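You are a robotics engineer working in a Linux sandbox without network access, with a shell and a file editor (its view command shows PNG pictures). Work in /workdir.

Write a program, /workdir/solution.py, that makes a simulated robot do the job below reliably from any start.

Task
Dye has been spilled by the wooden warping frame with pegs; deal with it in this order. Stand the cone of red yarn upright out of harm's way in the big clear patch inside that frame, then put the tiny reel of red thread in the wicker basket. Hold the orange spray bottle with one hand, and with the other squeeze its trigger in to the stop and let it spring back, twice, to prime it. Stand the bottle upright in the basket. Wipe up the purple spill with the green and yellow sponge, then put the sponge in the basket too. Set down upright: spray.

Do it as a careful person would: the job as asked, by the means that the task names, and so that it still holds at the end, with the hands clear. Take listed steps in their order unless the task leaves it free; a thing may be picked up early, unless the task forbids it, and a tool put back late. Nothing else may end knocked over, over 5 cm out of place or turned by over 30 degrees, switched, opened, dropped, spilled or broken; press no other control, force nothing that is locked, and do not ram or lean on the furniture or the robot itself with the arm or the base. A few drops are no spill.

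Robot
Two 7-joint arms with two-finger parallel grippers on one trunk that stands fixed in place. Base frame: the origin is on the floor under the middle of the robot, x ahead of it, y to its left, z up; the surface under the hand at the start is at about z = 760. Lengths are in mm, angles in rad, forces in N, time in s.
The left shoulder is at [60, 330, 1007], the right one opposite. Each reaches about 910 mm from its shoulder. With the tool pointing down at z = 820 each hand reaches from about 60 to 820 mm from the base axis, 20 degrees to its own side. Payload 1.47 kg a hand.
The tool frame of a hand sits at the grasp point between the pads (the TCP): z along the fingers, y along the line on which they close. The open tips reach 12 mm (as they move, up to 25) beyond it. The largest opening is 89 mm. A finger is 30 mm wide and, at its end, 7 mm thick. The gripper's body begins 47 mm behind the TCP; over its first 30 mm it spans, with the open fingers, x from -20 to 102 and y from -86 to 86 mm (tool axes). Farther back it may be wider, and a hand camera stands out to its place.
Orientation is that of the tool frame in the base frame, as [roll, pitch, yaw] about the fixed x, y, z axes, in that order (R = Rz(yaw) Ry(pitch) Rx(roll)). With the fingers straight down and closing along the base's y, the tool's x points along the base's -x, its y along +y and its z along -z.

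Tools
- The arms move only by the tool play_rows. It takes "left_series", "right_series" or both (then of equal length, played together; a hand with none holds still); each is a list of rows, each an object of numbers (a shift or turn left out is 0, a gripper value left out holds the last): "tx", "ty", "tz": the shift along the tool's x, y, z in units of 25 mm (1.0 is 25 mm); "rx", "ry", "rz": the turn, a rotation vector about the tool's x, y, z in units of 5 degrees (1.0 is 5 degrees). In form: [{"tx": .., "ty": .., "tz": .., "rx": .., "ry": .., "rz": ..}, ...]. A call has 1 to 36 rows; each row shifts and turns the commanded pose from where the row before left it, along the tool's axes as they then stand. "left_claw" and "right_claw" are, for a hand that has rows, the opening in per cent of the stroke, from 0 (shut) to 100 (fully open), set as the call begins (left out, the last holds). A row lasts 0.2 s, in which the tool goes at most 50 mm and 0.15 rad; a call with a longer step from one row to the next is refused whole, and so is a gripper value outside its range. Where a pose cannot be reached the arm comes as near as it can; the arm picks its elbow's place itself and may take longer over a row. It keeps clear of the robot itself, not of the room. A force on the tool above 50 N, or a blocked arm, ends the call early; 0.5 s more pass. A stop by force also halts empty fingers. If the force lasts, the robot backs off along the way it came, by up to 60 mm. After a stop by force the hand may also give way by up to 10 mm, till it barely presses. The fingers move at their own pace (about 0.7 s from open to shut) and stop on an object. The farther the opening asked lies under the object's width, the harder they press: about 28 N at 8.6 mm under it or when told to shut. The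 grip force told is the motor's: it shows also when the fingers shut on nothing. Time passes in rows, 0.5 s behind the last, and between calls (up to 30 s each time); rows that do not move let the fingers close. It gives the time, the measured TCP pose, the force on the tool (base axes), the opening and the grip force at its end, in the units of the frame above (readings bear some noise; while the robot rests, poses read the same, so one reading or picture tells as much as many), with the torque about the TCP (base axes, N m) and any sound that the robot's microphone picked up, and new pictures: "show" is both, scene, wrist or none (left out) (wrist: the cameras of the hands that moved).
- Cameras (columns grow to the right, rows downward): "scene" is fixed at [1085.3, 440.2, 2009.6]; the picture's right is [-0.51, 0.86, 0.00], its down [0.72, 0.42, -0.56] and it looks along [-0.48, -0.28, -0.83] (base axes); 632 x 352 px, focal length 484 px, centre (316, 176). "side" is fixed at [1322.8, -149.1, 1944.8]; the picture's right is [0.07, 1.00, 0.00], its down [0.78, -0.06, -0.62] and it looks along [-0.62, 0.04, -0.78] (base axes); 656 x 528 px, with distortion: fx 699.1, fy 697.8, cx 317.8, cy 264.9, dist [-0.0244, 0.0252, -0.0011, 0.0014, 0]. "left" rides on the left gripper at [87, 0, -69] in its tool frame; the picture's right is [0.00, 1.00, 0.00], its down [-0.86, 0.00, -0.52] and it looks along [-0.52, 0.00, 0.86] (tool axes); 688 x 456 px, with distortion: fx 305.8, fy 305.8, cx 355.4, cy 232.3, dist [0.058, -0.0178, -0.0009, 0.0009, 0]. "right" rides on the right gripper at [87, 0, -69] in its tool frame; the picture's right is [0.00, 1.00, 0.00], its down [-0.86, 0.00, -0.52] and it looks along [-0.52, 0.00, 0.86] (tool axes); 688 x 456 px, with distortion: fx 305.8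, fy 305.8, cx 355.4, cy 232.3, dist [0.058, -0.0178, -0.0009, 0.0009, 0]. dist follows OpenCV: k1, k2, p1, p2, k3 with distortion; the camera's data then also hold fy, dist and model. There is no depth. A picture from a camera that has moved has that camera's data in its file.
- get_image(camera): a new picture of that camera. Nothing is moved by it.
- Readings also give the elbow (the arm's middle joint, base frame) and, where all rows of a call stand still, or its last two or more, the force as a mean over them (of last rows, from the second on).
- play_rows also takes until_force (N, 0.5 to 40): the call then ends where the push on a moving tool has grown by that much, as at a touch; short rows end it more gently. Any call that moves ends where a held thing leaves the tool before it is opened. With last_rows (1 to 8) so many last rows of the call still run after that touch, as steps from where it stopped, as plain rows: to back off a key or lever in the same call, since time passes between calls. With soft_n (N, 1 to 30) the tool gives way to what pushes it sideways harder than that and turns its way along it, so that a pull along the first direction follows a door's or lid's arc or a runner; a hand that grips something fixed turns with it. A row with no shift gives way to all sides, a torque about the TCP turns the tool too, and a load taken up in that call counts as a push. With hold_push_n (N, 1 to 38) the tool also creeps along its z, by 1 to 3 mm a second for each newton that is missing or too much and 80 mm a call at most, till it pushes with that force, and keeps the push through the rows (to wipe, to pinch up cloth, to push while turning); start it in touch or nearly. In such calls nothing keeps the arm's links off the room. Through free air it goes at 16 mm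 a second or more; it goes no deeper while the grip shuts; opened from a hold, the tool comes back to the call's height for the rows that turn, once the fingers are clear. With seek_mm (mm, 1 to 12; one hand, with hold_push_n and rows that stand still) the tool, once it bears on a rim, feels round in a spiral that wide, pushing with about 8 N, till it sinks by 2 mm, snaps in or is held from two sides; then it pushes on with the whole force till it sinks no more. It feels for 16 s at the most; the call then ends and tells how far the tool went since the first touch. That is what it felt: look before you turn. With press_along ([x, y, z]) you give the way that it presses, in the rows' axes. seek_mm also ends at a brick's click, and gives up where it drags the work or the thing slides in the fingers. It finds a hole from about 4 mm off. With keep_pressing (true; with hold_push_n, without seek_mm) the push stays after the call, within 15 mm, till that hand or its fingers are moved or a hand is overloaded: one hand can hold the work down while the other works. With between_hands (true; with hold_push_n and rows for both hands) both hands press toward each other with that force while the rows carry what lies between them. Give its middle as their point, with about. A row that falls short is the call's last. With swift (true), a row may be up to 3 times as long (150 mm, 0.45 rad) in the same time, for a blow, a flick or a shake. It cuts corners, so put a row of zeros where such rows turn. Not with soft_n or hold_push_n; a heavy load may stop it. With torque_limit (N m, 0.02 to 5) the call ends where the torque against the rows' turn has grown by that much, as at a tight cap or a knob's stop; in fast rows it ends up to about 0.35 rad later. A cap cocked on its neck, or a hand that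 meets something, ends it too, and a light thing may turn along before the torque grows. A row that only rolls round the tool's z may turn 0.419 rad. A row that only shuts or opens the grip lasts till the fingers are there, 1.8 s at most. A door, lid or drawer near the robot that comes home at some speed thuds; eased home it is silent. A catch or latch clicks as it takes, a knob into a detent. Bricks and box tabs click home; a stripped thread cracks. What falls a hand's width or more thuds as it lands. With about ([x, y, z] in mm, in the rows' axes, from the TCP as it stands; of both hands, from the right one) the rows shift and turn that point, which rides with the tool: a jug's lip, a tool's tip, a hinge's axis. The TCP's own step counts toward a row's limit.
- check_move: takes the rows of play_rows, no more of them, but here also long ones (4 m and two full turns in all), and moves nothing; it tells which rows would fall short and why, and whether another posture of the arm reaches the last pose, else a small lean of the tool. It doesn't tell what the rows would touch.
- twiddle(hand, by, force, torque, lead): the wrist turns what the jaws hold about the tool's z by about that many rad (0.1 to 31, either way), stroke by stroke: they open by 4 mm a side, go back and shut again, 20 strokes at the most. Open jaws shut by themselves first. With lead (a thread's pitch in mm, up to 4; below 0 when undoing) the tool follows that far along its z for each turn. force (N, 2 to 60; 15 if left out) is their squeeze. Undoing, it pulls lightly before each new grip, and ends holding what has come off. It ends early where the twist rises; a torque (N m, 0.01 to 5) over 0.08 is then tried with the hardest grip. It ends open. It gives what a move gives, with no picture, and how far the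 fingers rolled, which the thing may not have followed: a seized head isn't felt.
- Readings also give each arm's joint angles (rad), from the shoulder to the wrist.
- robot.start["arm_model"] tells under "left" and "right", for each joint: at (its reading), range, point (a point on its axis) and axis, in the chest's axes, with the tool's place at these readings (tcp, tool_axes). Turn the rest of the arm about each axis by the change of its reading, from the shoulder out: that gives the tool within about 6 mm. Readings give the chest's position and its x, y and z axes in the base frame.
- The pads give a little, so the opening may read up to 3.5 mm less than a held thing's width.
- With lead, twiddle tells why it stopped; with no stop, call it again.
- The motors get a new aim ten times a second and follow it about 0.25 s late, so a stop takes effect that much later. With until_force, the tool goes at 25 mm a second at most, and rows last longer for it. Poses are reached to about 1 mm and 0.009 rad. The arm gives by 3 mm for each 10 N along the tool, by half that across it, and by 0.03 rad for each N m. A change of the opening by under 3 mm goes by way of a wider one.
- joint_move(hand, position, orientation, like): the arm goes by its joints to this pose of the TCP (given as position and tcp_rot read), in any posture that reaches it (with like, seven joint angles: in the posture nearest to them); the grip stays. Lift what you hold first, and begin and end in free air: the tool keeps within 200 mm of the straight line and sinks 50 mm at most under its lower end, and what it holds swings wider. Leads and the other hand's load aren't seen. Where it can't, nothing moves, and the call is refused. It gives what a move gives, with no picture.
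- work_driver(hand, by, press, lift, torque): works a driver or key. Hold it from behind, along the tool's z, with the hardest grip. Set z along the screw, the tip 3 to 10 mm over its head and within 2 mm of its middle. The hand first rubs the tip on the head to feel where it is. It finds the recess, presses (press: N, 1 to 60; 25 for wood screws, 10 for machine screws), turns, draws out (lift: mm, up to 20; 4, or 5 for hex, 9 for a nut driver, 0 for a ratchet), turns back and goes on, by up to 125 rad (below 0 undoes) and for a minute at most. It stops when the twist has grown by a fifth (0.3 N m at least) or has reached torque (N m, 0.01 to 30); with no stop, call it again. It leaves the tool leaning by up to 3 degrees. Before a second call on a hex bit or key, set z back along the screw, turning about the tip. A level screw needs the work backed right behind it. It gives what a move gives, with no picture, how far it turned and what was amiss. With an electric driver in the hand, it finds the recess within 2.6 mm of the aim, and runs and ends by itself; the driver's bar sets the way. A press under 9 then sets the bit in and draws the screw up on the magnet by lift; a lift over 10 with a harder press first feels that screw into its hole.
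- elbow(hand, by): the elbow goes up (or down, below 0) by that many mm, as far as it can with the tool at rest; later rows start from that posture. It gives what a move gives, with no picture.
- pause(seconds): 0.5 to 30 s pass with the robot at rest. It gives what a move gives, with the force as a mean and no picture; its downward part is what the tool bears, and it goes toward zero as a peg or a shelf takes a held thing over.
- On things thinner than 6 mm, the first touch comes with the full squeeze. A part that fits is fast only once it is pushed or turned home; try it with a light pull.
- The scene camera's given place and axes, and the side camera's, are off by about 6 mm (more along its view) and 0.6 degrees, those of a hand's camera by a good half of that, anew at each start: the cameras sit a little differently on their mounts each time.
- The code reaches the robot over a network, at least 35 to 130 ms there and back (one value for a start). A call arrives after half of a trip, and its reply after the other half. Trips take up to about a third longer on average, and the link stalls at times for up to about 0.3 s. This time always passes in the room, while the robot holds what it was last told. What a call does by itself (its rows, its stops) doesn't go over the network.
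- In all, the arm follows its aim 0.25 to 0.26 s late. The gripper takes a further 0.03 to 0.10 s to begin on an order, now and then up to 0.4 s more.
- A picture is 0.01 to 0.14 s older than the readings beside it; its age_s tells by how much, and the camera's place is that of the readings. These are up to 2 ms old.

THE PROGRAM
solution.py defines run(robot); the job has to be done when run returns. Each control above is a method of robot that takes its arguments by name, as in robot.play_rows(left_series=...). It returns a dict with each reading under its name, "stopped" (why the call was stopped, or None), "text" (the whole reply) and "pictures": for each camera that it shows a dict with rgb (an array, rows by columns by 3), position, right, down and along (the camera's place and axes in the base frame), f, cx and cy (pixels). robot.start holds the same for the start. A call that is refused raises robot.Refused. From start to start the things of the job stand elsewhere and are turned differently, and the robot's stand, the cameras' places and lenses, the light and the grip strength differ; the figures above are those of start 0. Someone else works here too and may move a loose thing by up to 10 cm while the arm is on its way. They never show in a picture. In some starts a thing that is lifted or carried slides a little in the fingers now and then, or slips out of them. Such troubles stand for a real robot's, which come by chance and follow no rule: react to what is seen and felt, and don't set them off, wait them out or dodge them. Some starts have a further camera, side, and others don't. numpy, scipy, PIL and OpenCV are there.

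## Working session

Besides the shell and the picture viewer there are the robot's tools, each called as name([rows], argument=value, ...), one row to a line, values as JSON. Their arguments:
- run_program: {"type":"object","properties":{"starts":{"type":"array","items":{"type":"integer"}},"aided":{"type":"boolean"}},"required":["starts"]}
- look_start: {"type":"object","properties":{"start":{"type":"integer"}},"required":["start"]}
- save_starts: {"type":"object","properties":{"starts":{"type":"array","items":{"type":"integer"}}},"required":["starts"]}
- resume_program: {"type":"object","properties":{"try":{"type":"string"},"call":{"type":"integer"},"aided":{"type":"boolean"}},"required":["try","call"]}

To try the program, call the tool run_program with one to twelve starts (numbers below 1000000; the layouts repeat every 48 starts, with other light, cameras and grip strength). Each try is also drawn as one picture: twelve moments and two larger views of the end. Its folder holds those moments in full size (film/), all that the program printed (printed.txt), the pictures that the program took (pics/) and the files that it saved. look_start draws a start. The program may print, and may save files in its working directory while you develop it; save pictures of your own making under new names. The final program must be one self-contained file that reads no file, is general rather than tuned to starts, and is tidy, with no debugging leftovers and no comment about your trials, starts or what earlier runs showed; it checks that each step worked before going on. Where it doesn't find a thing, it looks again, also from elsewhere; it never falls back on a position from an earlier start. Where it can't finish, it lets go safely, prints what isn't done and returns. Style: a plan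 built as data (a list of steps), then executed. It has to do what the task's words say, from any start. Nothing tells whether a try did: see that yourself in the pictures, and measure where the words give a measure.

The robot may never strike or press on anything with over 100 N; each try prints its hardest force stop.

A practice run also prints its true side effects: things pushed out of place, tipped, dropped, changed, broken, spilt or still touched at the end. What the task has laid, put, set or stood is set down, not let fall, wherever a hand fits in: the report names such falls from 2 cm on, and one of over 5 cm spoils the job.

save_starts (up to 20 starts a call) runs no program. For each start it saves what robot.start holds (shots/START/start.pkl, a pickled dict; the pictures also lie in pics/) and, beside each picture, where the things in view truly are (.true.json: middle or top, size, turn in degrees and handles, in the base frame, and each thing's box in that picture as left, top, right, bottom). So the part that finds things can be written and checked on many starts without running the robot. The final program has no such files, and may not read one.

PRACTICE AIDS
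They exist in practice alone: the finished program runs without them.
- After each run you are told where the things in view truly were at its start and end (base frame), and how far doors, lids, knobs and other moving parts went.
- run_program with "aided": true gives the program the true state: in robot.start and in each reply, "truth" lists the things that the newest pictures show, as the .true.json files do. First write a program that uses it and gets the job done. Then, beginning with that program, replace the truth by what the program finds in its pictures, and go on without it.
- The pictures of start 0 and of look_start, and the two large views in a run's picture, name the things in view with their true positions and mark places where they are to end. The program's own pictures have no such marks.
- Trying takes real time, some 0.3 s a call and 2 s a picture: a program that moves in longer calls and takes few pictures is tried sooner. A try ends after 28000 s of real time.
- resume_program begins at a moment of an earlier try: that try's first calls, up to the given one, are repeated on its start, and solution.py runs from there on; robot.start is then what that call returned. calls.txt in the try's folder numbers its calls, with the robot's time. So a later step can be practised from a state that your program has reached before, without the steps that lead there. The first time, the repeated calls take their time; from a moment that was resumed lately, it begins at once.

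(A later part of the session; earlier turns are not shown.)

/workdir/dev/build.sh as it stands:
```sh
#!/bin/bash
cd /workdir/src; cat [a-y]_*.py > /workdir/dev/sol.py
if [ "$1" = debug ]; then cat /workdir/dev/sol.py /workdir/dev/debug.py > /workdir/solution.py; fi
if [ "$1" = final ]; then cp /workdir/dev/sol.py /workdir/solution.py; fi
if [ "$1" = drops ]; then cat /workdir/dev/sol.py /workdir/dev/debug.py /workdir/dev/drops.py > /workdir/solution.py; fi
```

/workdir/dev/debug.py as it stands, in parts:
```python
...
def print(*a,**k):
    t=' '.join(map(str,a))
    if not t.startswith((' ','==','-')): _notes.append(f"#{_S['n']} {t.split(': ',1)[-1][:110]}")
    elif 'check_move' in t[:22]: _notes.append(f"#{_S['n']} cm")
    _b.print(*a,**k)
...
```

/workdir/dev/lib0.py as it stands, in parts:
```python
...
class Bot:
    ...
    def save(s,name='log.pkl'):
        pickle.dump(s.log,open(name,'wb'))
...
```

```bash
cd /workdir; cat dev/debug.py; cat dev/lg.sh; cat dev/ed.py; cat runs/042_start304/calls.txt | head -130 | awk '{printf "%s %s %s | ", $1,$2,$4}'; echo; ls runs/042_start304/pics | grep png | tr '\n' ' ' | cut -c1-1200
```

```text
# ======================================================================== DEV ONLY
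import time as _time, traceback as _tb, sys as _sys
_plain_run = run
_MAX = 520
import builtins as _b
_notes=[]
def print(*a,**k):
    t=' '.join(map(str,a))
    if not t.startswith((' ','==','-')): _notes.append(f"#{_S['n']} {t.split(': ',1)[-1][:110]}")
    elif 'check_move' in t[:22]: _notes.append(f"#{_S['n']} cm")
    _b.print(*a,**k)
_S = {"truth": {}, "n": 0, "clock": 0, "pics": 0, "looks": []}
def _true_poses(tr):
    out={}
    def c(n): return np.array(tr[n]['centre'],float)
    def up(shape,n,add=0):
        if n in tr and tr[n].get('tilt',0)<3:
            ax=turn(Z,tr[n]['yaw']+add); out[shape]=pose(c(n)-ax@shape.middle,ax)
    up(CONE,'small yarn cone'); up(REEL,'thread spool'); up(BASKET,'wicker basket'); up(BOTTLE,'stain remover spray',180)
    if 'sponge' in tr and 'corners' in tr['sponge']:
        k=np.array(tr['sponge']['corners'])[:,:2]; e=[k[1]-k[0],k[2]-k[1]]; e=max(e,key=np.linalg.norm)
        ax=turn(Z,np.degrees(np.arctan2(e[1],e[0]))); out[SPONGE]=pose(c('sponge')-ax@SPONGE.middle,ax)
    return out
_NAMES={CONE:'small yarn cone',REEL:'thread spool',BASKET:'wicker basket',BOTTLE:'stain remover spray',SPONGE:'sponge'}
def _r(v,n=0): return np.round(np.asarray(v,float),n).tolist() if n else np.round(np.asarray(v,float)).astype(int).tolist()
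class _Cap(BaseException): pass
class _Log:
    def __init__(s, robot):
        s._r=robot; s.start=robot.start; s.Refused=robot.Refused
        _S['truth']={t['name']:t for t in robot.start.get('truth') or []}
    def __getattr__(s, name):
        f=getattr(s._r,name)
        def call(**k):
            who=' <'.join(fr.name for fr in _tb.extract_stack()[-2:-6:-1] if fr.name not in ('play','<genexpr>','<listcomp>','w'))
            try: r=f(**k)
            except s.Refused as e:
                print('   REFUSED',name,e); raise
            _S['n']+=1
            if _S['n']>_MAX: raise _Cap('too many calls')
            if r.get('truth'): _S['truth'].update({t['name']:t for t in r['truth']}); _S['fresh']=list(_S.get('fresh',[]))+[t['name'] for t in r['truth']]
            _S['pics']+=name=='get_image'
            if name=='play_rows':
                for h in SIDES:
                    if h+'_series' in k:
                        ax=Rotation.from_euler('xyz',r[h+'_tcp_rot']).as_matrix()
                        o={a:(b if not isinstance(b,float) else round(b,1)) for a,b in k.items() if 'series' not in a and a!='press_along'}
                        print(f"  #{_S['n']} t={r.get('clock',0):.0f} {h[0]} {len(k[h+'_series'])}r {o or ''} at {_r(r[h+'_position'])} tilt {slant(-ax[:,2]):.0f} w {r[h+'_gripper_width']:.1f} g {r[h+'_grasp_force']:.0f} F {_r(r[h+'_contact_force'],1)} el {_r(r[h+'_elbow'])} [{who}]", ('STOP '+str(r['stopped'])[:110].replace('the force on the tool changed by as much as was asked; the commanded pose now lies on the row','touch')) if r['stopped'] else '', ' '.join(l for l in r['text'].split('\n') if 'sound' in l or 'heard' in l or 'microph' in l))
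            elif name=='check_move':
                if 'every row is in reach' not in r['text']: print(f"  #{_S['n']} check_move",r['text'][:400])
            elif name=='elbow': print(f"  #{_S['n']} elbow {k} -> {_r(r[k['hand']+'_elbow'])}",r['stopped'] or '')
            elif name=='get_image': print(f"  #{_S['n']} image {k['camera']} [{who}]")
            return r
        return call
_look=Room.look
def _dlook(room,*cams,**k):
    before={s:a for s,a in room.at.items()}; holds=[a.hold for a in room.arms]
    rec=dict(range={s.name:a for s,a in room.range.items()},cams=cams,start=bool(k),first=_S['pics'],before={s.name:a for s,a in before.items()},arms=[(a.at,a.width,a.elbow,a.hold and (a.hold.shape.name,a.hold.shape.grips.index(a.hold.grip),a.hold.tool)) for a in room.arms])
    t=_time.process_time(); v=_look(room,*cams,**k)
    rec['truth']=dict(_S['truth']); rec['fresh']=set(_S.pop('fresh',())); rec['n']=_S['n']; _S['looks'].append(rec)
    T=_true_poses(_S['truth']); out=[]
    for s in LOOSE:
        arm=room.holder(s)
        if arm or s in room.seen:
            at=arm.load_at() if arm else room.at[s]; c=s.centre(at)
            txt=f"{s.name.split()[0 if s is not BOTTLE and s is not BASKET else 1]}{'*' if arm else ''}{_r(c)}"
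            if slant(at[:3,2])>3: txt+=f" sl{slant(at[:3,2]):.0f}"
            tt=_S['truth'].get(_NAMES[s])
            if tt and 'centre' in tt:
                txt+=f" e{_r(c-np.array(tt['centre']))}"
                if tt.get('tilt',0)>2: txt+=f" Tsl{tt['tilt']:.0f}"
            if s in T and len(s.alike)<5 and slant(at[:3,2])<3:
                d=np.degrees(np.arctan2(at[1,0],at[0,0])-np.arctan2(T[s][1,0],T[s][0,0])); txt+=f" a{(d+s.period/2)%s.period-s.period/2:.0f}"
            out.append(txt)
    print(f"     look {cams} {_time.process_time()-t:.1f}s:", '; '.join(out), 'HOLD CHANGED' if holds!=[a.hold for a in room.arms] else '', _S.pop('gain',''))
    return v
Room.look=_dlook
_nl=Arm.note_load
def _dnl(arm,now):
    at=arm.load_at(); sh=arm.hold.shape
    print(f"     refit d{_r(sh.centre(now)-sh.centre(at))} a{angle(now,at):.0f}")
    _nl(arm,now)
Arm.note_load=_dnl
_carry=carry_out
def _loud(f):
    def w(room,*a):
        try: return f(room,*a)
        except (Trouble,room.robot.Refused): raise
        except Exception as e: print('BUG',repr(e),' <'.join(f'{fr.name}:{fr.lineno}' for fr in _tb.extract_tb(e.__traceback__)[::-1])); raise
    return w
recover=_loud(recover)
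def carry_out(room,text,action,*a):
    print('==',text); t=_time.process_time(); r=_carry(room,text,_loud(action),*a)
    print('   done' if r else '   FAILED', f'cpu {_time.process_time()-t:.0f}s', 'dye',len(room.dye)*4, 'patch',room.patch is not None and _r(room.patch))
    return r
def run(robot):
    try: _plain_run(_Log(robot))
    except (Exception,_Cap) as e: print('CRASH',repr(e),' <'.join(f'{fr.name}:{fr.lineno}' for fr in _tb.extract_tb(e.__traceback__)[::-1]))
    import pickle; pickle.dump(_S['looks'],open('looks.pkl','wb'))
    _b.print('-'*2560); _b.print(' | '.join(_notes)[:900])
#!/bin/bash
# lg.sh run from to width
grep -v " image " /workdir/runs/$1/printed.txt | grep -v "^-----" | sed -e 's/ el \[[^]]*\]//' -e "s/'until_force'/uf/" -e "s/'left_claw'\|'right_claw'/claw/" | awk -v a=${2:-0} -v b=${3:-9999} '{ if (match($0,/^  #[0-9]+/)) n=substr($0,4,RLENGTH-3)+0; if (n>=a && n<=b) print }' | sed -E "s, <[a-z_]+\],],; s,STOP stopped in row ([0-9]+) .[a-z]+ hand.: the force on the tool ch.*,TOUCH\1,; s/, /,/g; s/ +/ /g" | cut -c1-${4:-220}
def sub(f,a,b,c=1):
    f='/workdir/src/'+f+('' if f.endswith('.py') else '.py'); s=open(f).read(); assert s.count(a)>=1,(f,a); open(f,'w').write(s.replace(a,b) if c==0 else s.replace(a,b,c))
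def between(f,a,b,new):
    f='/workdir/src/'+f+('' if f.endswith('.py') else '.py'); s=open(f).read(); i=s.index(a); j=s.index(b,i+1) if b else len(s); open(f,'w').write(s[:i]+new+s[j:])
1 11.0 play_rows | 2 11.8 play_rows | 3 19.6 play_rows | 4 20.3 play_rows | 5 20.4 get_image | 6 20.6 get_image | 7 20.7 get_image | 8 22.6 check_move | 9 26.8 play_rows | 10 26.9 get_image | 11 29.0 get_image | 12 33.3 play_rows | 13 33.4 get_image | 14 33.5 get_image | 15 33.7 get_image | 16 34.2 check_move | 17 35.2 play_rows | 18 38.8 play_rows | 19 38.9 get_image | 20 39.8 play_rows | 21 43.6 play_rows | 22 43.7 get_image | 23 46.4 play_rows | 24 46.5 get_image | 25 47.4 play_rows | 26 48.8 play_rows | 27 50.0 play_rows | 28 50.1 check_move | 29 75.1 play_rows | 30 75.1 get_image | 31 75.3 check_move | 32 76.7 play_rows | 33 79.5 play_rows | 34 80.9 play_rows | 35 83.3 play_rows | 36 83.5 get_image | 37 87.9 play_rows | 38 88.0 get_image | 39 88.1 get_image | 40 88.2 get_image | 41 90.3 check_move | 42 91.7 play_rows | 43 97.0 play_rows | 44 97.1 get_image | 45 98.0 play_rows | 46 105.8 play_rows | 47 105.9 get_image | 48 108.6 play_rows | 49 108.7 get_image | 50 110.1 play_rows | 51 111.3 play_rows | 52 111.8 check_move | 53 115.7 play_rows | 54 116.7 play_rows | 55 118.5 play_rows | 56 119.3 play_rows | 57 119.4 check_move | 58 122.8 play_rows | 59 122.8 get_image | 60 126.7 play_rows | 61 126.8 get_image | 62 126.9 get_image | 63 127.0 get_image | 64 129.4 check_move | 65 130.4 play_rows | 66 135.6 play_rows | 67 135.7 get_image | 68 136.6 play_rows | 69 144.4 play_rows | 70 145.4 play_rows | 71 145.5 get_image | 72 148.2 play_rows | 73 148.3 get_image | 74 149.7 play_rows | 75 150.9 play_rows | 76 151.3 check_move | 77 153.7 play_rows | 78 154.7 play_rows | 79 156.3 play_rows |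 80 159.8 play_rows | 81 159.9 check_move | 82 163.9 play_rows | 83 164.0 get_image | 84 167.9 play_rows | 85 168.0 get_image | 86 168.1 get_image | 87 168.2 get_image | 88 171.5 check_move | 89 172.5 play_rows | 90 177.8 play_rows | 91 177.9 get_image | 92 178.9 play_rows | 93 186.7 play_rows | 94 187.8 play_rows | 95 188.0 get_image | 96 191.6 play_rows | 97 191.7 get_image | 98 196.8 play_rows | 99 196.8 get_image | 100 197.0 get_image | 101 197.1 get_image | 102 197.8 check_move | 103 202.2 play_rows | 104 202.3 get_image | 105 202.8 check_move | 106 204.6 play_rows | 107 204.7 get_image | 108 209.2 play_rows | 109 209.3 check_move | 110 213.5 play_rows | 111 213.6 get_image | 112 218.1 play_rows | 113 218.2 check_move | 114 221.4 play_rows | 115 221.5 get_image | 116 221.7 check_move | 117 224.5 play_rows | 118 224.6 get_image | 119 228.6 play_rows | 120 228.7 check_move | 121 232.7 play_rows | 122 232.8 get_image | 123 233.1 check_move | 124 236.2 play_rows | 125 236.2 get_image | 126 236.5 check_move | 127 239.9 play_rows | 128 240.0 get_image | 129 243.8 play_rows | 130 243.9 get_image | 
000_left.png 000_right.png 000_scene.png 000_side.png 007_scene.png 008_left.png 009_right.png 013_left.png 014_scene.png 016_scene.png 017_left.png 018_right.png 023_left.png 026_left.png 029_left.png 036_left.png 043_left.png 046_scene.png 047_left.png 048_right.png 053_left.png 057_left.png 059_left.png 071_left.png 074_scene.png 075_left.png 076_right.png 081_left.png 086_left.png 088_left.png 100_left.png 102_scene.png 103_left.png 104_right.png 109_left.png 114_left.png 116_left.png 118_scene.png 119_left.png 120_right.png 123_right.png 126_right.png 131_left.png 136_right.png 139_right.png 143_left.png 147_left.png 150_left.png 152_scene.png 153_left.png 154_right.png 155_scene.png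 156_left.png 157_right.png 160_right.png 165_left.png 169_right.png 172_right.png 177_left.png 180_left.png 183_left.png 185_scene.png 186_left.png 187_right.png 188_scene.png 189_left.png 190_right.png 193_right.png 197_left.png 202_right.png 205_right.png 209_left.png 213_left.png 216_left.png 218_scene.png 219_left.png 220_right.png 221_scene.png 222_left.png 223_right.png 226_right.png 230_left.png 235_right.png 238_right.png 242_left.png 246_left.png 249_left.png 251_scene.png 252_left.png 25
```

View /workdir/runs/042_start304/film.png

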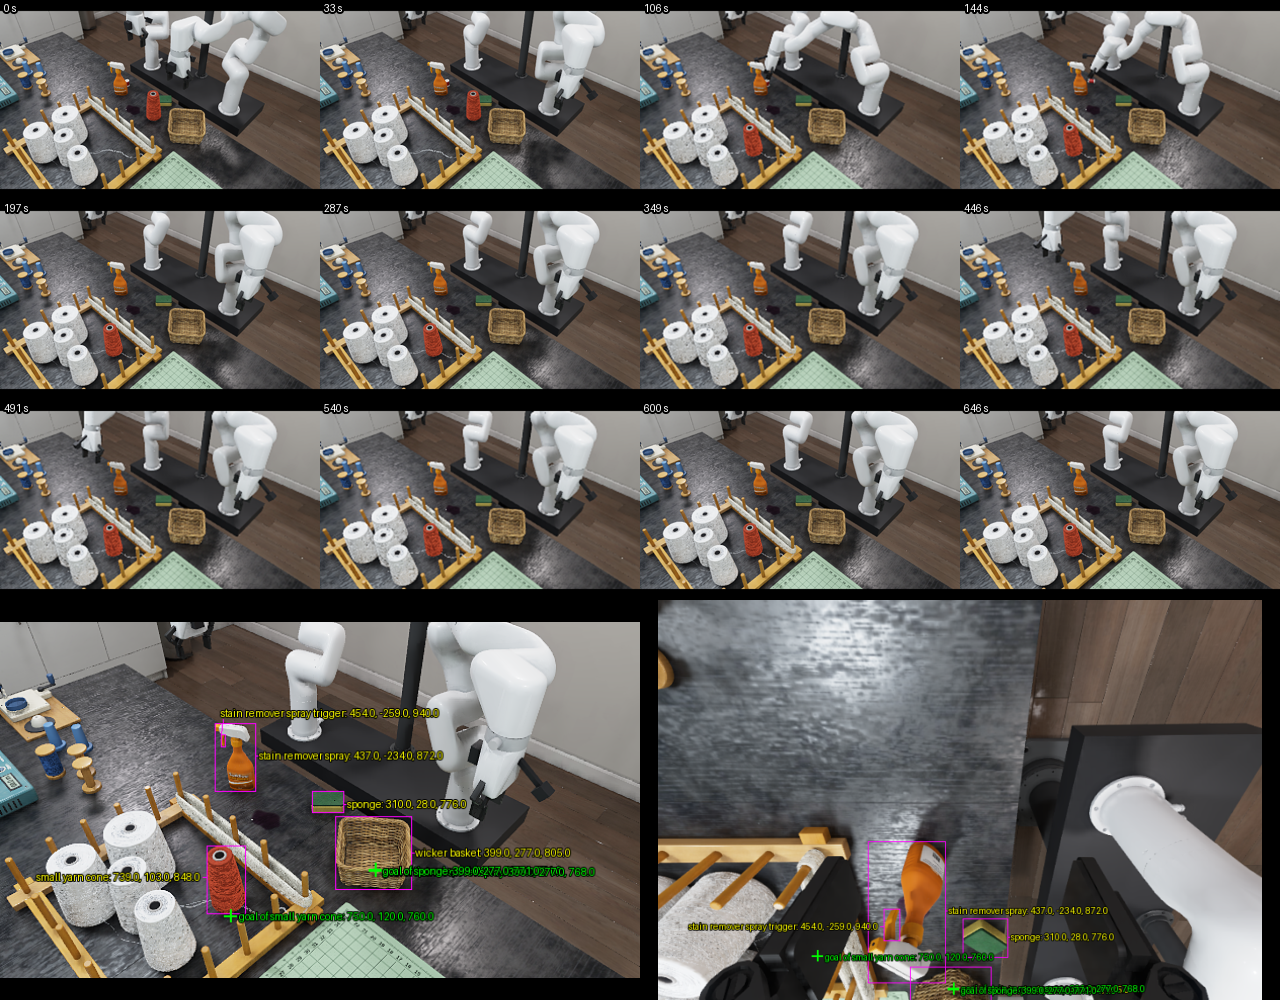

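```bash
cd /workdir; cat src/b_shapes.py
```

```text
# ------------------------------------------------------------------------------------------ shapes

def ring(z, radius, depth=None, at=(0, 0), count=16):
    around = np.linspace(0, 2 * np.pi, count, endpoint=False)
    return np.c_[at[0] + radius * np.cos(around), at[1] + (depth or radius) * np.sin(around),
                 np.full(count, z)]


def box(xs, ys, zs):
    return np.array(list(product(xs, ys, zs)), float)


def slab(outline, half_width):
    """An outline of (x, z) points, widened along y."""
    return np.array([(x, y, z) for x, z in outline for y in (-half_width, half_width)], float)


def rounded(z, half_x, half_y, radius):
    """The twelve points round a rectangle with rounded corners."""
    around = np.radians([90 * corner + step for corner in range(4) for step in (0, 45, 90)])
    signs = np.repeat([(1, 1), (-1, 1), (-1, -1), (1, -1)], 3, axis=0)
    flat = signs * (half_x - radius, half_y - radius) + radius * np.c_[np.cos(around), np.sin(around)]
    return np.c_[flat, np.full(12, z)]


class Part:
    """A convex piece of one colour."""

    def __init__(self, colour, *points):
        self.colour = colour
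        self.corners = np.vstack(points)
        self.middle = (self.corners.min(0) + self.corners.max(0)) / 2
        self.half = (self.corners.max(0) - self.corners.min(0)) / 2
        self.hull = ConvexHull(self.corners)
        bounds = [np.c_[side * np.eye(3), -side * self.middle - self.half] for side in (1, -1)]
        self.planes = np.unique(np.vstack([self.hull.equations, *bounds]).round(3), axis=0)

    def may_hide(self, points, eye):
        """Whether no face has both the eye and all the points before it."""
        before = self.planes[:, :3] @ np.vstack([eye, points]).T + self.planes[:, 3:]
        return not ((before[:, 0] > 0) & (before[:, 1:].min(1) > -6)).any()

    def surface(self, spacing):
        """Points spread over the faces, about `spacing` apart, the corners among them."""
        points = [self.corners]
        for a, b, c in self.corners[self.hull.simplices]:
            steps = int(2 * max(map(np.linalg.norm, (a - b, b - c, c - a))) / spacing) + 1
            u, v = np.nonzero(np.add.outer(np.arange(steps + 1), np.arange(steps + 1)) <= steps)
            points.append(a + np.outer(u, b - a) / steps + np.outer(v, c - a) / steps)
        points = np.vstack(points)
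        return points[np.unique(np.round(points / spacing), axis=0, return_index=True)[1]]


@dataclass(frozen=True)
class Grip:
    """Where the pads can take a thing, in its own frame."""
    point: tuple
    across: tuple           # the line on which the fingers close
    back: float             # how far the TCP stays short of the point
    width: float            # the opening that is read while the thing is held
    opening: float          # the opening to come with
    loose: float            # the opening to go with
    squeeze: float = 0.0    # the opening to ask for
    sideways: bool = False  # the fingers must come and go square to the thing's axis
    along: tuple = (0, 0, -1)         # where the fingers point, before they lean about the closing line
    leans: tuple = range(0, 360, 10)
    cost: float = 0.0


class Shape:
    """A kind of thing. Its frame has its origin under its middle, with z up when it stands."""

    def __init__(self, name, parts, key, rests=(np.eye(3),), alike=(0,), period=360, grips=(), halo=()):
        self.name, self.parts, self.grips = name, parts, grips
        self.halo = halo      # where it should have a darker surround
        self.key = key        # the colour to search for
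        self.rests = rests    # the ways in which it can lie on a floor
        self.period = period  # the turn on the floor after which it looks the same
        self.alike = np.array([pose(axes=turn(Z, degrees)) for degrees in alike])  # the same, about its axis
        self.obstacles = tuple(part for part in parts if part.corners[:, 2].max() > BASKET_FLOOR)
        self.corners = np.vstack([part.corners for part in parts])
        self.middle = (self.corners.min(0) + self.corners.max(0)) / 2
        self.radius = np.linalg.norm(self.corners - self.middle, axis=1).max()

    def resting(self, xy, heading, rest=np.eye(3), floor=TABLE):
        """Its pose when it rests on a floor with its middle over `xy`."""
        axes = turn(Z, heading) @ rest
        return pose([*(xy[:2] - (axes @ self.middle)[:2]), floor - (self.corners @ axes[2]).min()], axes)

    def spins(self, axes):
        """Whether it is round and stands on its end."""
        return len(self.alike) == len(ROUND) and abs(axes[2, 2]) > 0.99

    def leans(self, at):
        """Whether it lies in none of the ways in which it can on a floor."""
        if len(self.alike) == len(ROUND):
            return min(abs(slant(at[:3, 2]) - slant(rest[:, 2])) for rest in self.rests) > 1
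        return max(at[2, :3] @ rest[2] for rest in self.rests) < np.cos(np.radians(1))

    def centre(self, at):
        return placed(at, self.middle)

    def heights(self, at):
        return placed(at, self.corners)[:, 2]


def basket_parts():
    rings = [rounded(0, 77, 77, 20), rounded(8, 72, 72, 15), rounded(89, 80, 80, 17), rounded(85, 93, 93, 28)]
    spans = [(3 * corner + a, 3 * corner + b) for corner in range(4) for a, b in ((0, 2), (2, 3))]
    walls = [Part("wicker", *[r[np.arange(a, b + 1) % 12] for r in rings]) for a, b in spans]
    return walls + [Part("wicker", rings[0], rounded(BASKET_FLOOR, 77, 77, 20))]


def frame_parts():
    """Seen from the middle of the rail that bears the hank, with x into the frame."""
    parts = [Part("wood", box((x - 20, x + 20), (-295, 295), (0, 26))) for x in (0, FRAME_DEPTH)]
    parts.append(Part("hank", box((-23, 23), (-270, 270), (30, 76))))
    pegs = [(0, y, 76, 143) for y in (-122, 0, 122)]
    for y in (-248, 248):
        parts.append(Part("wood", box((-45, FRAME_DEPTH + 40), (y - 20, y + 20), (26, 50))))
        pegs += [(0, y, 76, 162)] + [(x, y, 50, 162) for x in (83, 170, 257, 344)]
    return parts + [Part("wood", ring(low, 8, at=(x, y), count=6), ring(high, 8, at=(x, y), count=6))
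                    for x, y, low, high in pegs]


ROUND = range(0, 360, 15)
BASKET_FLOOR = 8.0
FRAME_DEPTH = 450.0
FRAME_INSIDE = ((23, FRAME_DEPTH - 20), (-228, 228))

CONE = Shape("cone of red yarn",
             [Part("red", ring(0, 41), ring(169, 29.5)), Part("core", ring(169, 16), ring(174, 16))],
             key="red", rests=(np.eye(3), turn(Y, 93.9)), alike=ROUND,
             grips=[Grip((0, 0, 145), (0, 1, 0), 5, 65, 89, 89)])
REEL_GRIPS = [
    Grip((0, 0, 32), (0, 1, 0), 15, 26, 60, 40, leans=range(-40, 41, 10)),
    *[Grip((0, 0, 21.5), (0, 1, 0), 16.5 + abs(lean - 90) / 5, 26, opening, 40, leans=(lean, -lean), cost=cost)
      for lean in range(50, 131, 10) for opening, cost in ((60, 5), (42, 40))],
    *[Grip((0, aside, 21.5), (0, 0, end), back, 42, 68, 56, along=(1, 0, 0), leans=(0,), cost=25 + abs(aside))
      for aside in (0, -7, 7) for end in (1, -1) for back in (15, 22)]]
REEL = Shape("reel of red thread",
             [Part("flange", ring(0, 14), ring(4, 14)), Part("crimson", ring(4, 12.5), ring(39, 12.5)),
              Part("flange", ring(39, 14), ring(43, 14))],
             halo=[Part("halo", ring(z - 6, 19), ring(z + 6, 19)) for z in (2, 41)],
             key="crimson", rests=(np.eye(3), turn(Y, 90)), alike=ROUND, period=180, grips=REEL_GRIPS)
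BOTTLE = Shape("spray bottle",
               [Part("label", ring(0, 38, 23), ring(8, 40, 25), ring(66, 40, 26)),
                Part("orange", ring(66, 40, 26), ring(84, 39, 25), ring(105, 29.5, 20.5), ring(136, 13.5)),
                Part("orange", ring(136, 13.5), ring(161, 13.3)),
                Part("amber", ring(161, 16), ring(181, 16)),
                Part("amber", ring(181, 10), ring(194, 10)),
                Part("white", slab([(-34, 200), (-30, 218), (-22, 222), (45, 225), (45, 202), (10, 194),
                                    (-18, 193)], 12)),
                Part("white", slab([(-40, 184), (-34, 200), (-18, 193), (-34, 181)], 11)),
                Part("amber", box((45, 59), (-8, 8), (206, 222))),
                Part("amber", slab([(33, 200), (42, 200), (47, 174), (39, 174)], 7)),
                Part("amber", slab([(39, 174), (47, 174), (44, 155), (39, 155)], 7))],
               key="orange", rests=(np.eye(3), turn(X, 95), turn(X, -95)),
               grips=[Grip((0, 0, 208), (0, side, 0), 7, 24, 70, 55) for side in (1, -1)]
               + [Grip((0, 0, 150), (side, 0, 0), 17, 31, 45, 45, sideways=True, cost=30) for side in (1, -1)])
SPONGE = Shape("sponge",
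               [Part("yellow", rounded(0, 45, 30, 6), rounded(22, 45, 30, 6)),
                Part("green", rounded(22, 45, 30, 6), rounded(32, 45, 30, 6))],
               key="green", rests=(np.eye(3), turn(X, 180), turn(X, 90), turn(X, -90)), alike=(0, 180),
               period=180,
               grips=[Grip((x, 0, 16), (0, 1, 0), back, 39, 84, 74, squeeze=36, cost=abs(x) / 5 + back / 3 - 5)
                      for x in (-15, 0, 15) for back in (16, 25)])
BASKET = Shape("wicker basket", basket_parts(), key="wicker", period=90)
FRAME = Shape("warping frame", frame_parts(), key="wood")
```

```bash
cd /workdir; bash dev/build.sh debug; sed -i 's/^_MAX = 520/_MAX = 110/' solution.py; python3 - <<'E'
from PIL import Image
d='runs/042_start304/pics/'
sel=['053_left','057_left','059_left','071_left','074_scene','081_left','086_left','088_left','100_left','102_scene','109_left','114_left']
W,H=480,318
im=Image.new('RGB',(W*4,H*3))
for i,f in enumerate(sel):
    a=Image.open(d+f+'.png').convert('RGB'); a.thumbnail((W,H)); im.paste(a,((i%4)*W,(i//4)*H))
im.save('dev/r.png')
E
```

```text
(no output)
```

run_program(starts=[301,304], aided=true)

```text
start 301: the program ran to its end; ended at 220 s after 112 calls; force stops 0; side effects: stain spray is still touched; sponge was laid on the spill, not wiped over it; picture: runs/043_start301/film.png
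truly, at the start (base frame, mm): small yarn cone middle [500.0, 30.0, 847.0], turned -90.0 degrees; space inside the warping board top [750.0, 70.0, 760.0], turned -90.0 degrees; thread spool middle [296.0, -312.0, 781.0], turned 29.0 degrees; wicker basket middle [361.0, 218.0, 805.0], turned -72.0 degrees; stain remover spray middle [441.0, -292.0, 872.0], turned -65.0 degrees; stain remover spray trigger middle [428.0, -265.0, 940.0], turned to -0.0 degrees (shut 0.0, open 20.0); basket top [361.0, 218.0, 768.0], turned -72.0 degrees; sponge middle [301.0, -111.0, 776.0]; taut yarn hank middle [626.0, -50.0, 813.0], turned -90.0 degrees
truly, at the end (base frame, mm): small yarn cone middle [733.0, 38.0, 847.0], turned -91.0 degrees; space inside the warping board top [750.0, 70.0, 760.0], turned -90.0 degrees; thread spool middle [382.0, 267.0, 789.0], turned -38.0 degrees; wicker basket middle [361.0, 218.0, 805.0], turned -72.0 degrees; stain remover spray middle [442.0, -53.0, 874.0], turned 0.0 degrees; stain remover spray trigger middle [407.0, -52.0, 939.0], turned to -0.0 degrees (shut 0.0, open 20.0); basket top [361.0, 218.0, 768.0], turned -72.0 degrees; sponge middle [301.0, -111.0, 776.0]; taut yarn hank middle [626.0, -50.0, 813.0], turned -90.0 degrees; yarn snippet middle [739.0, 55.0, 761.0]; yarn end middle [756.0, 57.0, 770.0]; yarn end middle [762.0, 82.0, 769.0]; yarn cone middle [836.0, -171.0, 847.0], turned -90.0 degrees; yarn end middle [824.0, 37.0, 769.0]; warping board middle [850.0, -51.0, 833.0], turned -90.0 degrees
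truly, parts that move: stain remover spray trigger turns from 0 (shut) to 20 (open) degrees: -0 at the start, -0 to 20 on the way, -0 at the end; yarn scale tare button slides from 0 (shut) to 2 (open) mm: -0 at the start, -0 to -0 on the way, -0 at the end
-----------------------------------------------------------------------------------------------------------------------------------------------------------------------------------------------------------------------------------------------------------------------------------------------------------------------------------------------------------------------------------------------------------------------------------------------------------------------------------------------------------------------------------------------------------------------------------------------------------------------------------------------------------------------------------------------------------------------------------------------------------------------------------------------------------------------------------------------------------------------------------------------------------------------------------------------------------------------------------------------------------------------------------------------------------------------------------------------------------------------------------------------------------------------------------------------------------------------------------------------------------------------------------------------------------------------------------------------------------------------------------------------------------------------------------------------------------------------------------------------------------------------------------------------------------------------------------------------------------------------------------------------------------------------------------------------------------------------------------------------------------------------------------------------------------------------------------------------------------------------------------------------------------------------------------------------------------------------------------------------------------------------------------------------------------------------------------------------------------------------------------------------------------------------------------------------------------------------------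--------------------------------------------------------------------------------------------------------------------------------------------------------------------------------------------------------------------------------------------------
#112 CRASH _Cap('too many calls') call:1836 <play:802 <fingers:860 <prime:1623 <w:1883 <carry_out:1772 <carry_out:1

start 304: the program ran to its end; ended at 226 s after 111 calls; force stops 0; side effects: sponge was laid on the spill, not wiped over it; picture: runs/043_start304/film.png
truly, at the start (base frame, mm): small yarn cone middle [437.0, 72.0, 847.0], turned -44.0 degrees; space inside the warping board top [750.0, 120.0, 760.0], turned -90.0 degrees; thread spool middle [354.0, -259.0, 781.0], turned 12.0 degrees; wicker basket middle [399.0, 277.0, 805.0], turned -51.0 degrees; stain remover spray middle [437.0, -234.0, 872.0], turned 125.0 degrees; stain remover spray trigger middle [454.0, -259.0, 940.0], turned to -0.0 degrees (shut 0.0, open 20.0); basket top [399.0, 277.0, 768.0], turned -51.0 degrees; sponge middle [310.0, 28.0, 776.0]; taut yarn hank middle [626.0, 0.0, 813.0], turned -90.0 degrees
truly, at the end (base frame, mm): small yarn cone middle [742.0, 98.0, 848.0], turned -59.0 degrees; space inside the warping board top [750.0, 120.0, 760.0], turned -90.0 degrees; thread spool middle [390.0, 220.0, 789.0], turned -52.0 degrees; wicker basket middle [399.0, 277.0, 805.0], turned -51.0 degrees; stain remover spray middle [350.0, 277.0, 880.0], turned 84.0 degrees; stain remover spray trigger middle [347.0, 247.0, 948.0], turned to -0.0 degrees (shut 0.0, open 20.0); basket top [399.0, 277.0, 768.0], turned -51.0 degrees; sponge middle [310.0, 28.0, 776.0]
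truly, parts that move: stain remover spray trigger turns from 0 (shut) to 20 (open) degrees: -0 at the start, -0 to 20 on the way, -0 at the end
----------------------------------------------------------------------------------------------------------------------------------------------------------------------------------------------------------------------------------------------------------------------------------------------------------------------------------------------------------------------------------------------------------------------------------------------------------------------------------------------------------------------------------------------------------------------------------------------------------------------------------------------------------------------------------------------------------------------------------------------------------------------------------------------------------------------------------------------------------------------------------------------------------------------------------------------------------------------------------------------------------------------------------------------------------------------------------------------------------------------------------------------------------------------------------------------------------------------------------------------------------------------------------------------------------------------------------------------------------------------------------------------------------------------------------------------------------------------------------------------------------------------------------------------------------------------------------------------------------------------------------------------------------------------------------------------------------------------------------------------------------------------------------------------------------------------------------------------------------------------------------------------------------------------------------------------------------------------------------------------------------------------------------------------------------------------------------------------------------------------------------------------------------------------------------------------------------------------------------------------------------------------------------------------------------------------------------------------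-------------------------------------------------------------------------
#57 the reel of red thread slipped out of the fingers | #111 CRASH _Cap('too many calls') call:1836 <raise_elbow:813 <park:1094 <look_at:1031 <look_for_dye:1692 <wipe:1698
```

View /workdir/dev/r.png

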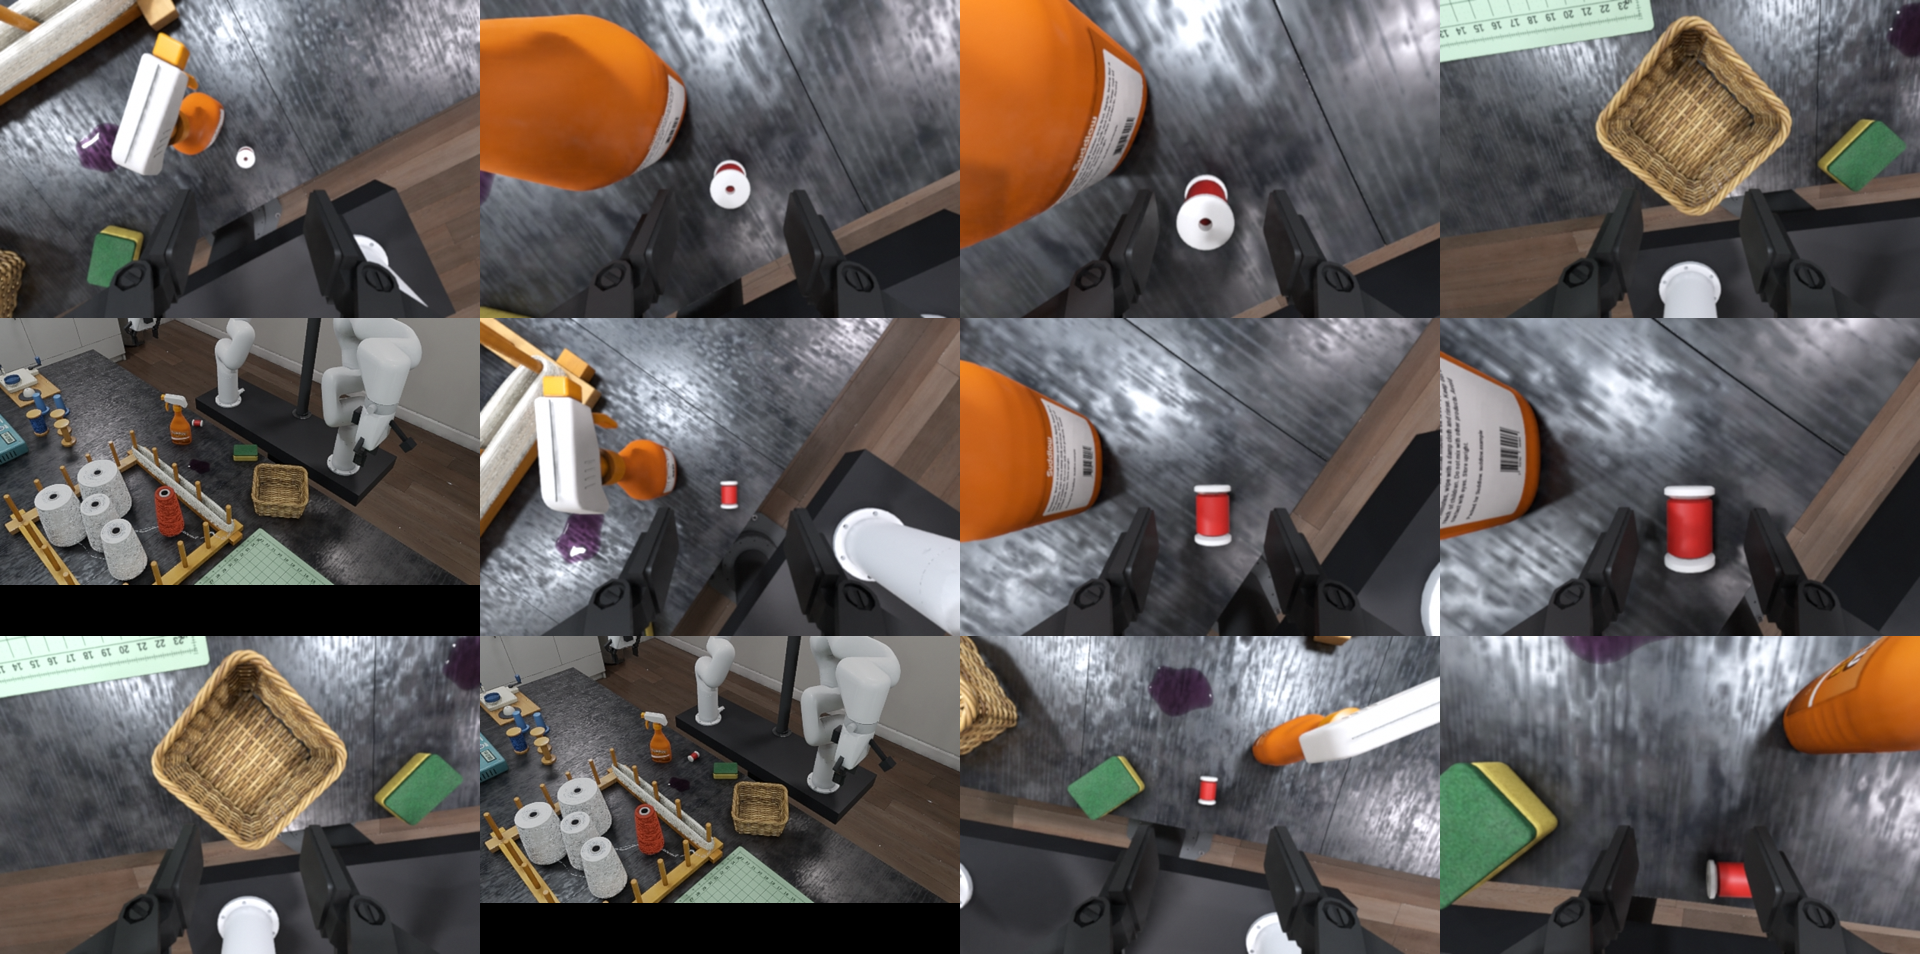

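```bash
cd /workdir; python3 - <<'E'
from PIL import Image
import json
d='runs/042_start304/pics/'
sel=['109_left','114_left','116_left','118_scene']
W,H=688,456
im=Image.new('RGB',(W*2,H*2))
for i,f in enumerate(sel):
    a=Image.open(d+f+'.png').convert('RGB'); a.thumbnail((W,H)); im.paste(a,((i%2)*W,(i//2)*H))
im.save('dev/r.png')
for f in sel[:3]: print(open(d+f+'.json').read()[:600])
E
bash dev/lg.sh 043_start301 14 40; bash dev/lg.sh 043_start304 40 62
```

```text
{"position": [391.1, -123.3, 1123.5], "right": [0.1938, -0.981, -0.0024], "down": [-0.963, -0.1907, 0.1905], "along": [-0.1873, -0.0347, -0.9817], "f": 305.8, "cx": 355.4, "cy": 232.3, "fy": 305.8, "dist": [0.058, -0.0178, -0.0009, 0.0009, 0], "model": "radial", "age_s": 0.022}
{"position": [386.4, -125.7, 932.0], "right": [0.118, -0.993, -0.0039], "down": [-0.9746, -0.1165, 0.1913], "along": [-0.1904, -0.0188, -0.9815], "f": 305.8, "cx": 355.4, "cy": 232.3, "fy": 305.8, "dist": [0.058, -0.0178, -0.0009, 0.0009, 0], "model": "radial", "age_s": 0.043}
{"position": [386.2, -126.7, 1124.5], "right": [0.1164, -0.9932, -0.0008], "down": [-0.9748, -0.1145, 0.1914], "along": [-0.1901, -0.0215, -0.9815], "f": 305.8, "cx": 355.4, "cy": 232.3, "fy": 305.8, "dist": [0.058, -0.0178, -0.0009, 0.0009, 0], "model": "radial", "age_s": 0.027}
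 #17 t=34 l 2r {claw: 100.0} at [349,511,1101] tilt 0 w 88.7 g 0 F [0.0,1.0,-0.4] [fingers <take] 
 #18 t=38 l 19r at [503,31,1031] tilt 30 w 88.7 g 0 F [0.6,0.5,-0.2] [move <travel] 
 look ('left',) 0.3s: cone[505,27,847] e[5,-3,0]; basket[371,214,804] e[10,-4,0] a-0; sponge[309,-111,776] e[8,0,0] a-1 
 #20 t=40 l 1r at [503,28,1031] tilt 30 w 88.7 g 0 F [-0.3,0.2,0.5] [move <come_to] 
 #21 t=44 l 16r {uf: 6.0} at [502,28,955] tilt 30 w 88.7 g 0 F [-0.3,0.3,0.4] [move <feel] 
 look ('left',) 0.1s: cone[504,26,847] e[4,-4,0]; sponge[307,-112,776] e[6,-1,0] a-2 
 #23 t=46 l 10r {uf: 6.0} at [501,28,910] tilt 30 w 88.7 g 0 F [-1.0,-0.1,-0.4] [move <feel] 
 look ('left',) 0.1s: cone[504,26,847] e[4,-4,0] 
 #25 t=48 l 2r {claw: 0.0} at [501,28,910] tilt 30 w 64.4 g 27 F [0.2,-0.1,0.9] [fingers <take] 
 #26 t=50 l 3r at [500,26,927] tilt 30 w 64.4 g 28 F [-0.3,-1.3,-2.0] [move <take_for] 
 #28 t=72 l 25r {uf: 4.0} at [735,36,924] tilt 30 w 64.4 g 28 F [0.3,-0.4,-1.8] [move <travel] 
 look ('left',) 0.1s: cone*[737,34,862] e[4,-3,0] 
 #31 t=73 l 4r {uf: 4.0} at [735,36,925] tilt 30 w 64.4 g 28 F [-0.2,0.1,-2.4] [move <travel] 
 #32 t=76 l 18r {uf: 3.0} at [735,37,910] tilt 30 w 64.4 g 28 F [0.5,-0.2,0.6] [move <lower] TOUCH11
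 #33 t=77 l 2r {claw: 100.0} at [735,36,910] tilt 30 w 89.2 g 0 F [-0.3,-0.1,-0.1] [fingers <let_go] 
 #34 t=80 l 9r at [735,36,1029] tilt 30 w 89.2 g 0 F [0.4,-0.2,0.3] [move <back_off] 
 look ('left',) 0.1s: cone[736,34,847] e[3,-4,0] 
 done cpu 1s dye 5184 patch [739,36,760]
== put the reel of red thread in the basket
 #36 t=84 l 19r at [351,510,1101] tilt 0 w 89.2 g 0 F [0.2,-0.1,0.0] [move <travel] 
 look ('scene','left','right') 0.5s: cone[736,34,847] e[3,-4,0]; bottle[437,-293,872] e[-4,-1,0] a-0; basket[371,214,804] e[10,-4,0] a-0; sponge[307,-112,776] e[6,-1,0] a-2; reel[295,-315,782] e[-1,-3,0] 
 #41 t=90 l 2r {claw: 67.4} at [352,511,1102] tilt 0 w 59.5 g 0 F [-0.4,0.0,0.9] [fingers <take] 
 #42 t=95 l 23r at [349,-260,1032] tilt 20 w 59.5 g 0 F [0.7,0.2,0.1] [move <travel] 
 look ('left',) 0.2s: bottle[437,-236,872] e[0,-2,0] a1; reel[353,-260,782] e[-1,-1,0] 
 #44 t=96 l 1r at [348,-258,1033] tilt 20 w 59.5 g 0 F [-0.1,-0.2,-0.1] [move <come_to] 
 #45 t=104 l 36r {uf: 6.0} at [348,-260,856] tilt 20 w 59.5 g 0 F [0.0,0.0,0.1] [move <feel] 
 #46 t=104 l 1r {uf: 6.0} at [347,-260,850] tilt 20 w 59.5 g 0 F [-0.6,0.0,-0.1] [move <feel] 
 look ('left',) 0.1s: reel[353,-260,782] e[-1,-1,0] 
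 #48 t=107 l 9r {uf: 6.0} at [349,-259,806] tilt 20 w 59.5 g 0 F [-0.3,-0.2,0.2] [move <feel] 
 look ('left',) 0.1s: reel[353,-260,782] e[-1,-1,0] 
 #50 t=108 l 2r {claw: 0.0} at [349,-258,806] tilt 20 w 27.3 g 25 F [0.4,-0.7,0.1] [fingers <take] 
 #51 t=110 l 3r at [349,-257,823] tilt 20 w 27.3 g 25 F [0.1,-0.4,-0.6] [move <take_for] 
 #53 t=118 l 34r at [396,230,906] tilt 20 w 27.3 g 24 F [-0.2,0.3,0.8] [move <travel] 
 look ('left',) 0.1s: basket[396,275,804] e[-3,-2,0] a-0; reel*[396,225,881] e[0,0,1] 
 #56 t=119 l 4r at [390,224,903] tilt 20 w 25.1 g 1 F [0.1,-0.4,0.8] [move <travel] 
 #57 t=120 l 2r {claw: 0.0} at [390,224,903] tilt 20 w 0.0 g 20 F [-1.4,0.0,-0.6] [fingers <check_grip] STOP stopped in row 2 (left hand): the held thing left the tool; the commanded pose is now the measured one 
put the reel of red thread in the basket: the reel of red thread slipped out of the fingers
 #58 t=122 l 2r {claw: 61.8} at [390,224,903] tilt 20 w 54.8 g 0 F [0.2,-0.1,-0.2] [fingers] 
 #59 t=124 l 9r at [390,224,1030] tilt 20 w 54.8 g 0 F [-0.3,0.5,0.6] [move <back_off] 
 #61 t=128 l 14r at [361,280,1020] tilt 15 w 54.8 g 0 F [-0.3,0.0,0.1] [move <travel] 
 look ('left',) 0.1s: basket[399,275,804] e[0,-2,0] a-0; sponge[307,27,776] e[-3,-1,0] a-0; reel[389,217,790] e[-1,-3,1] 
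```

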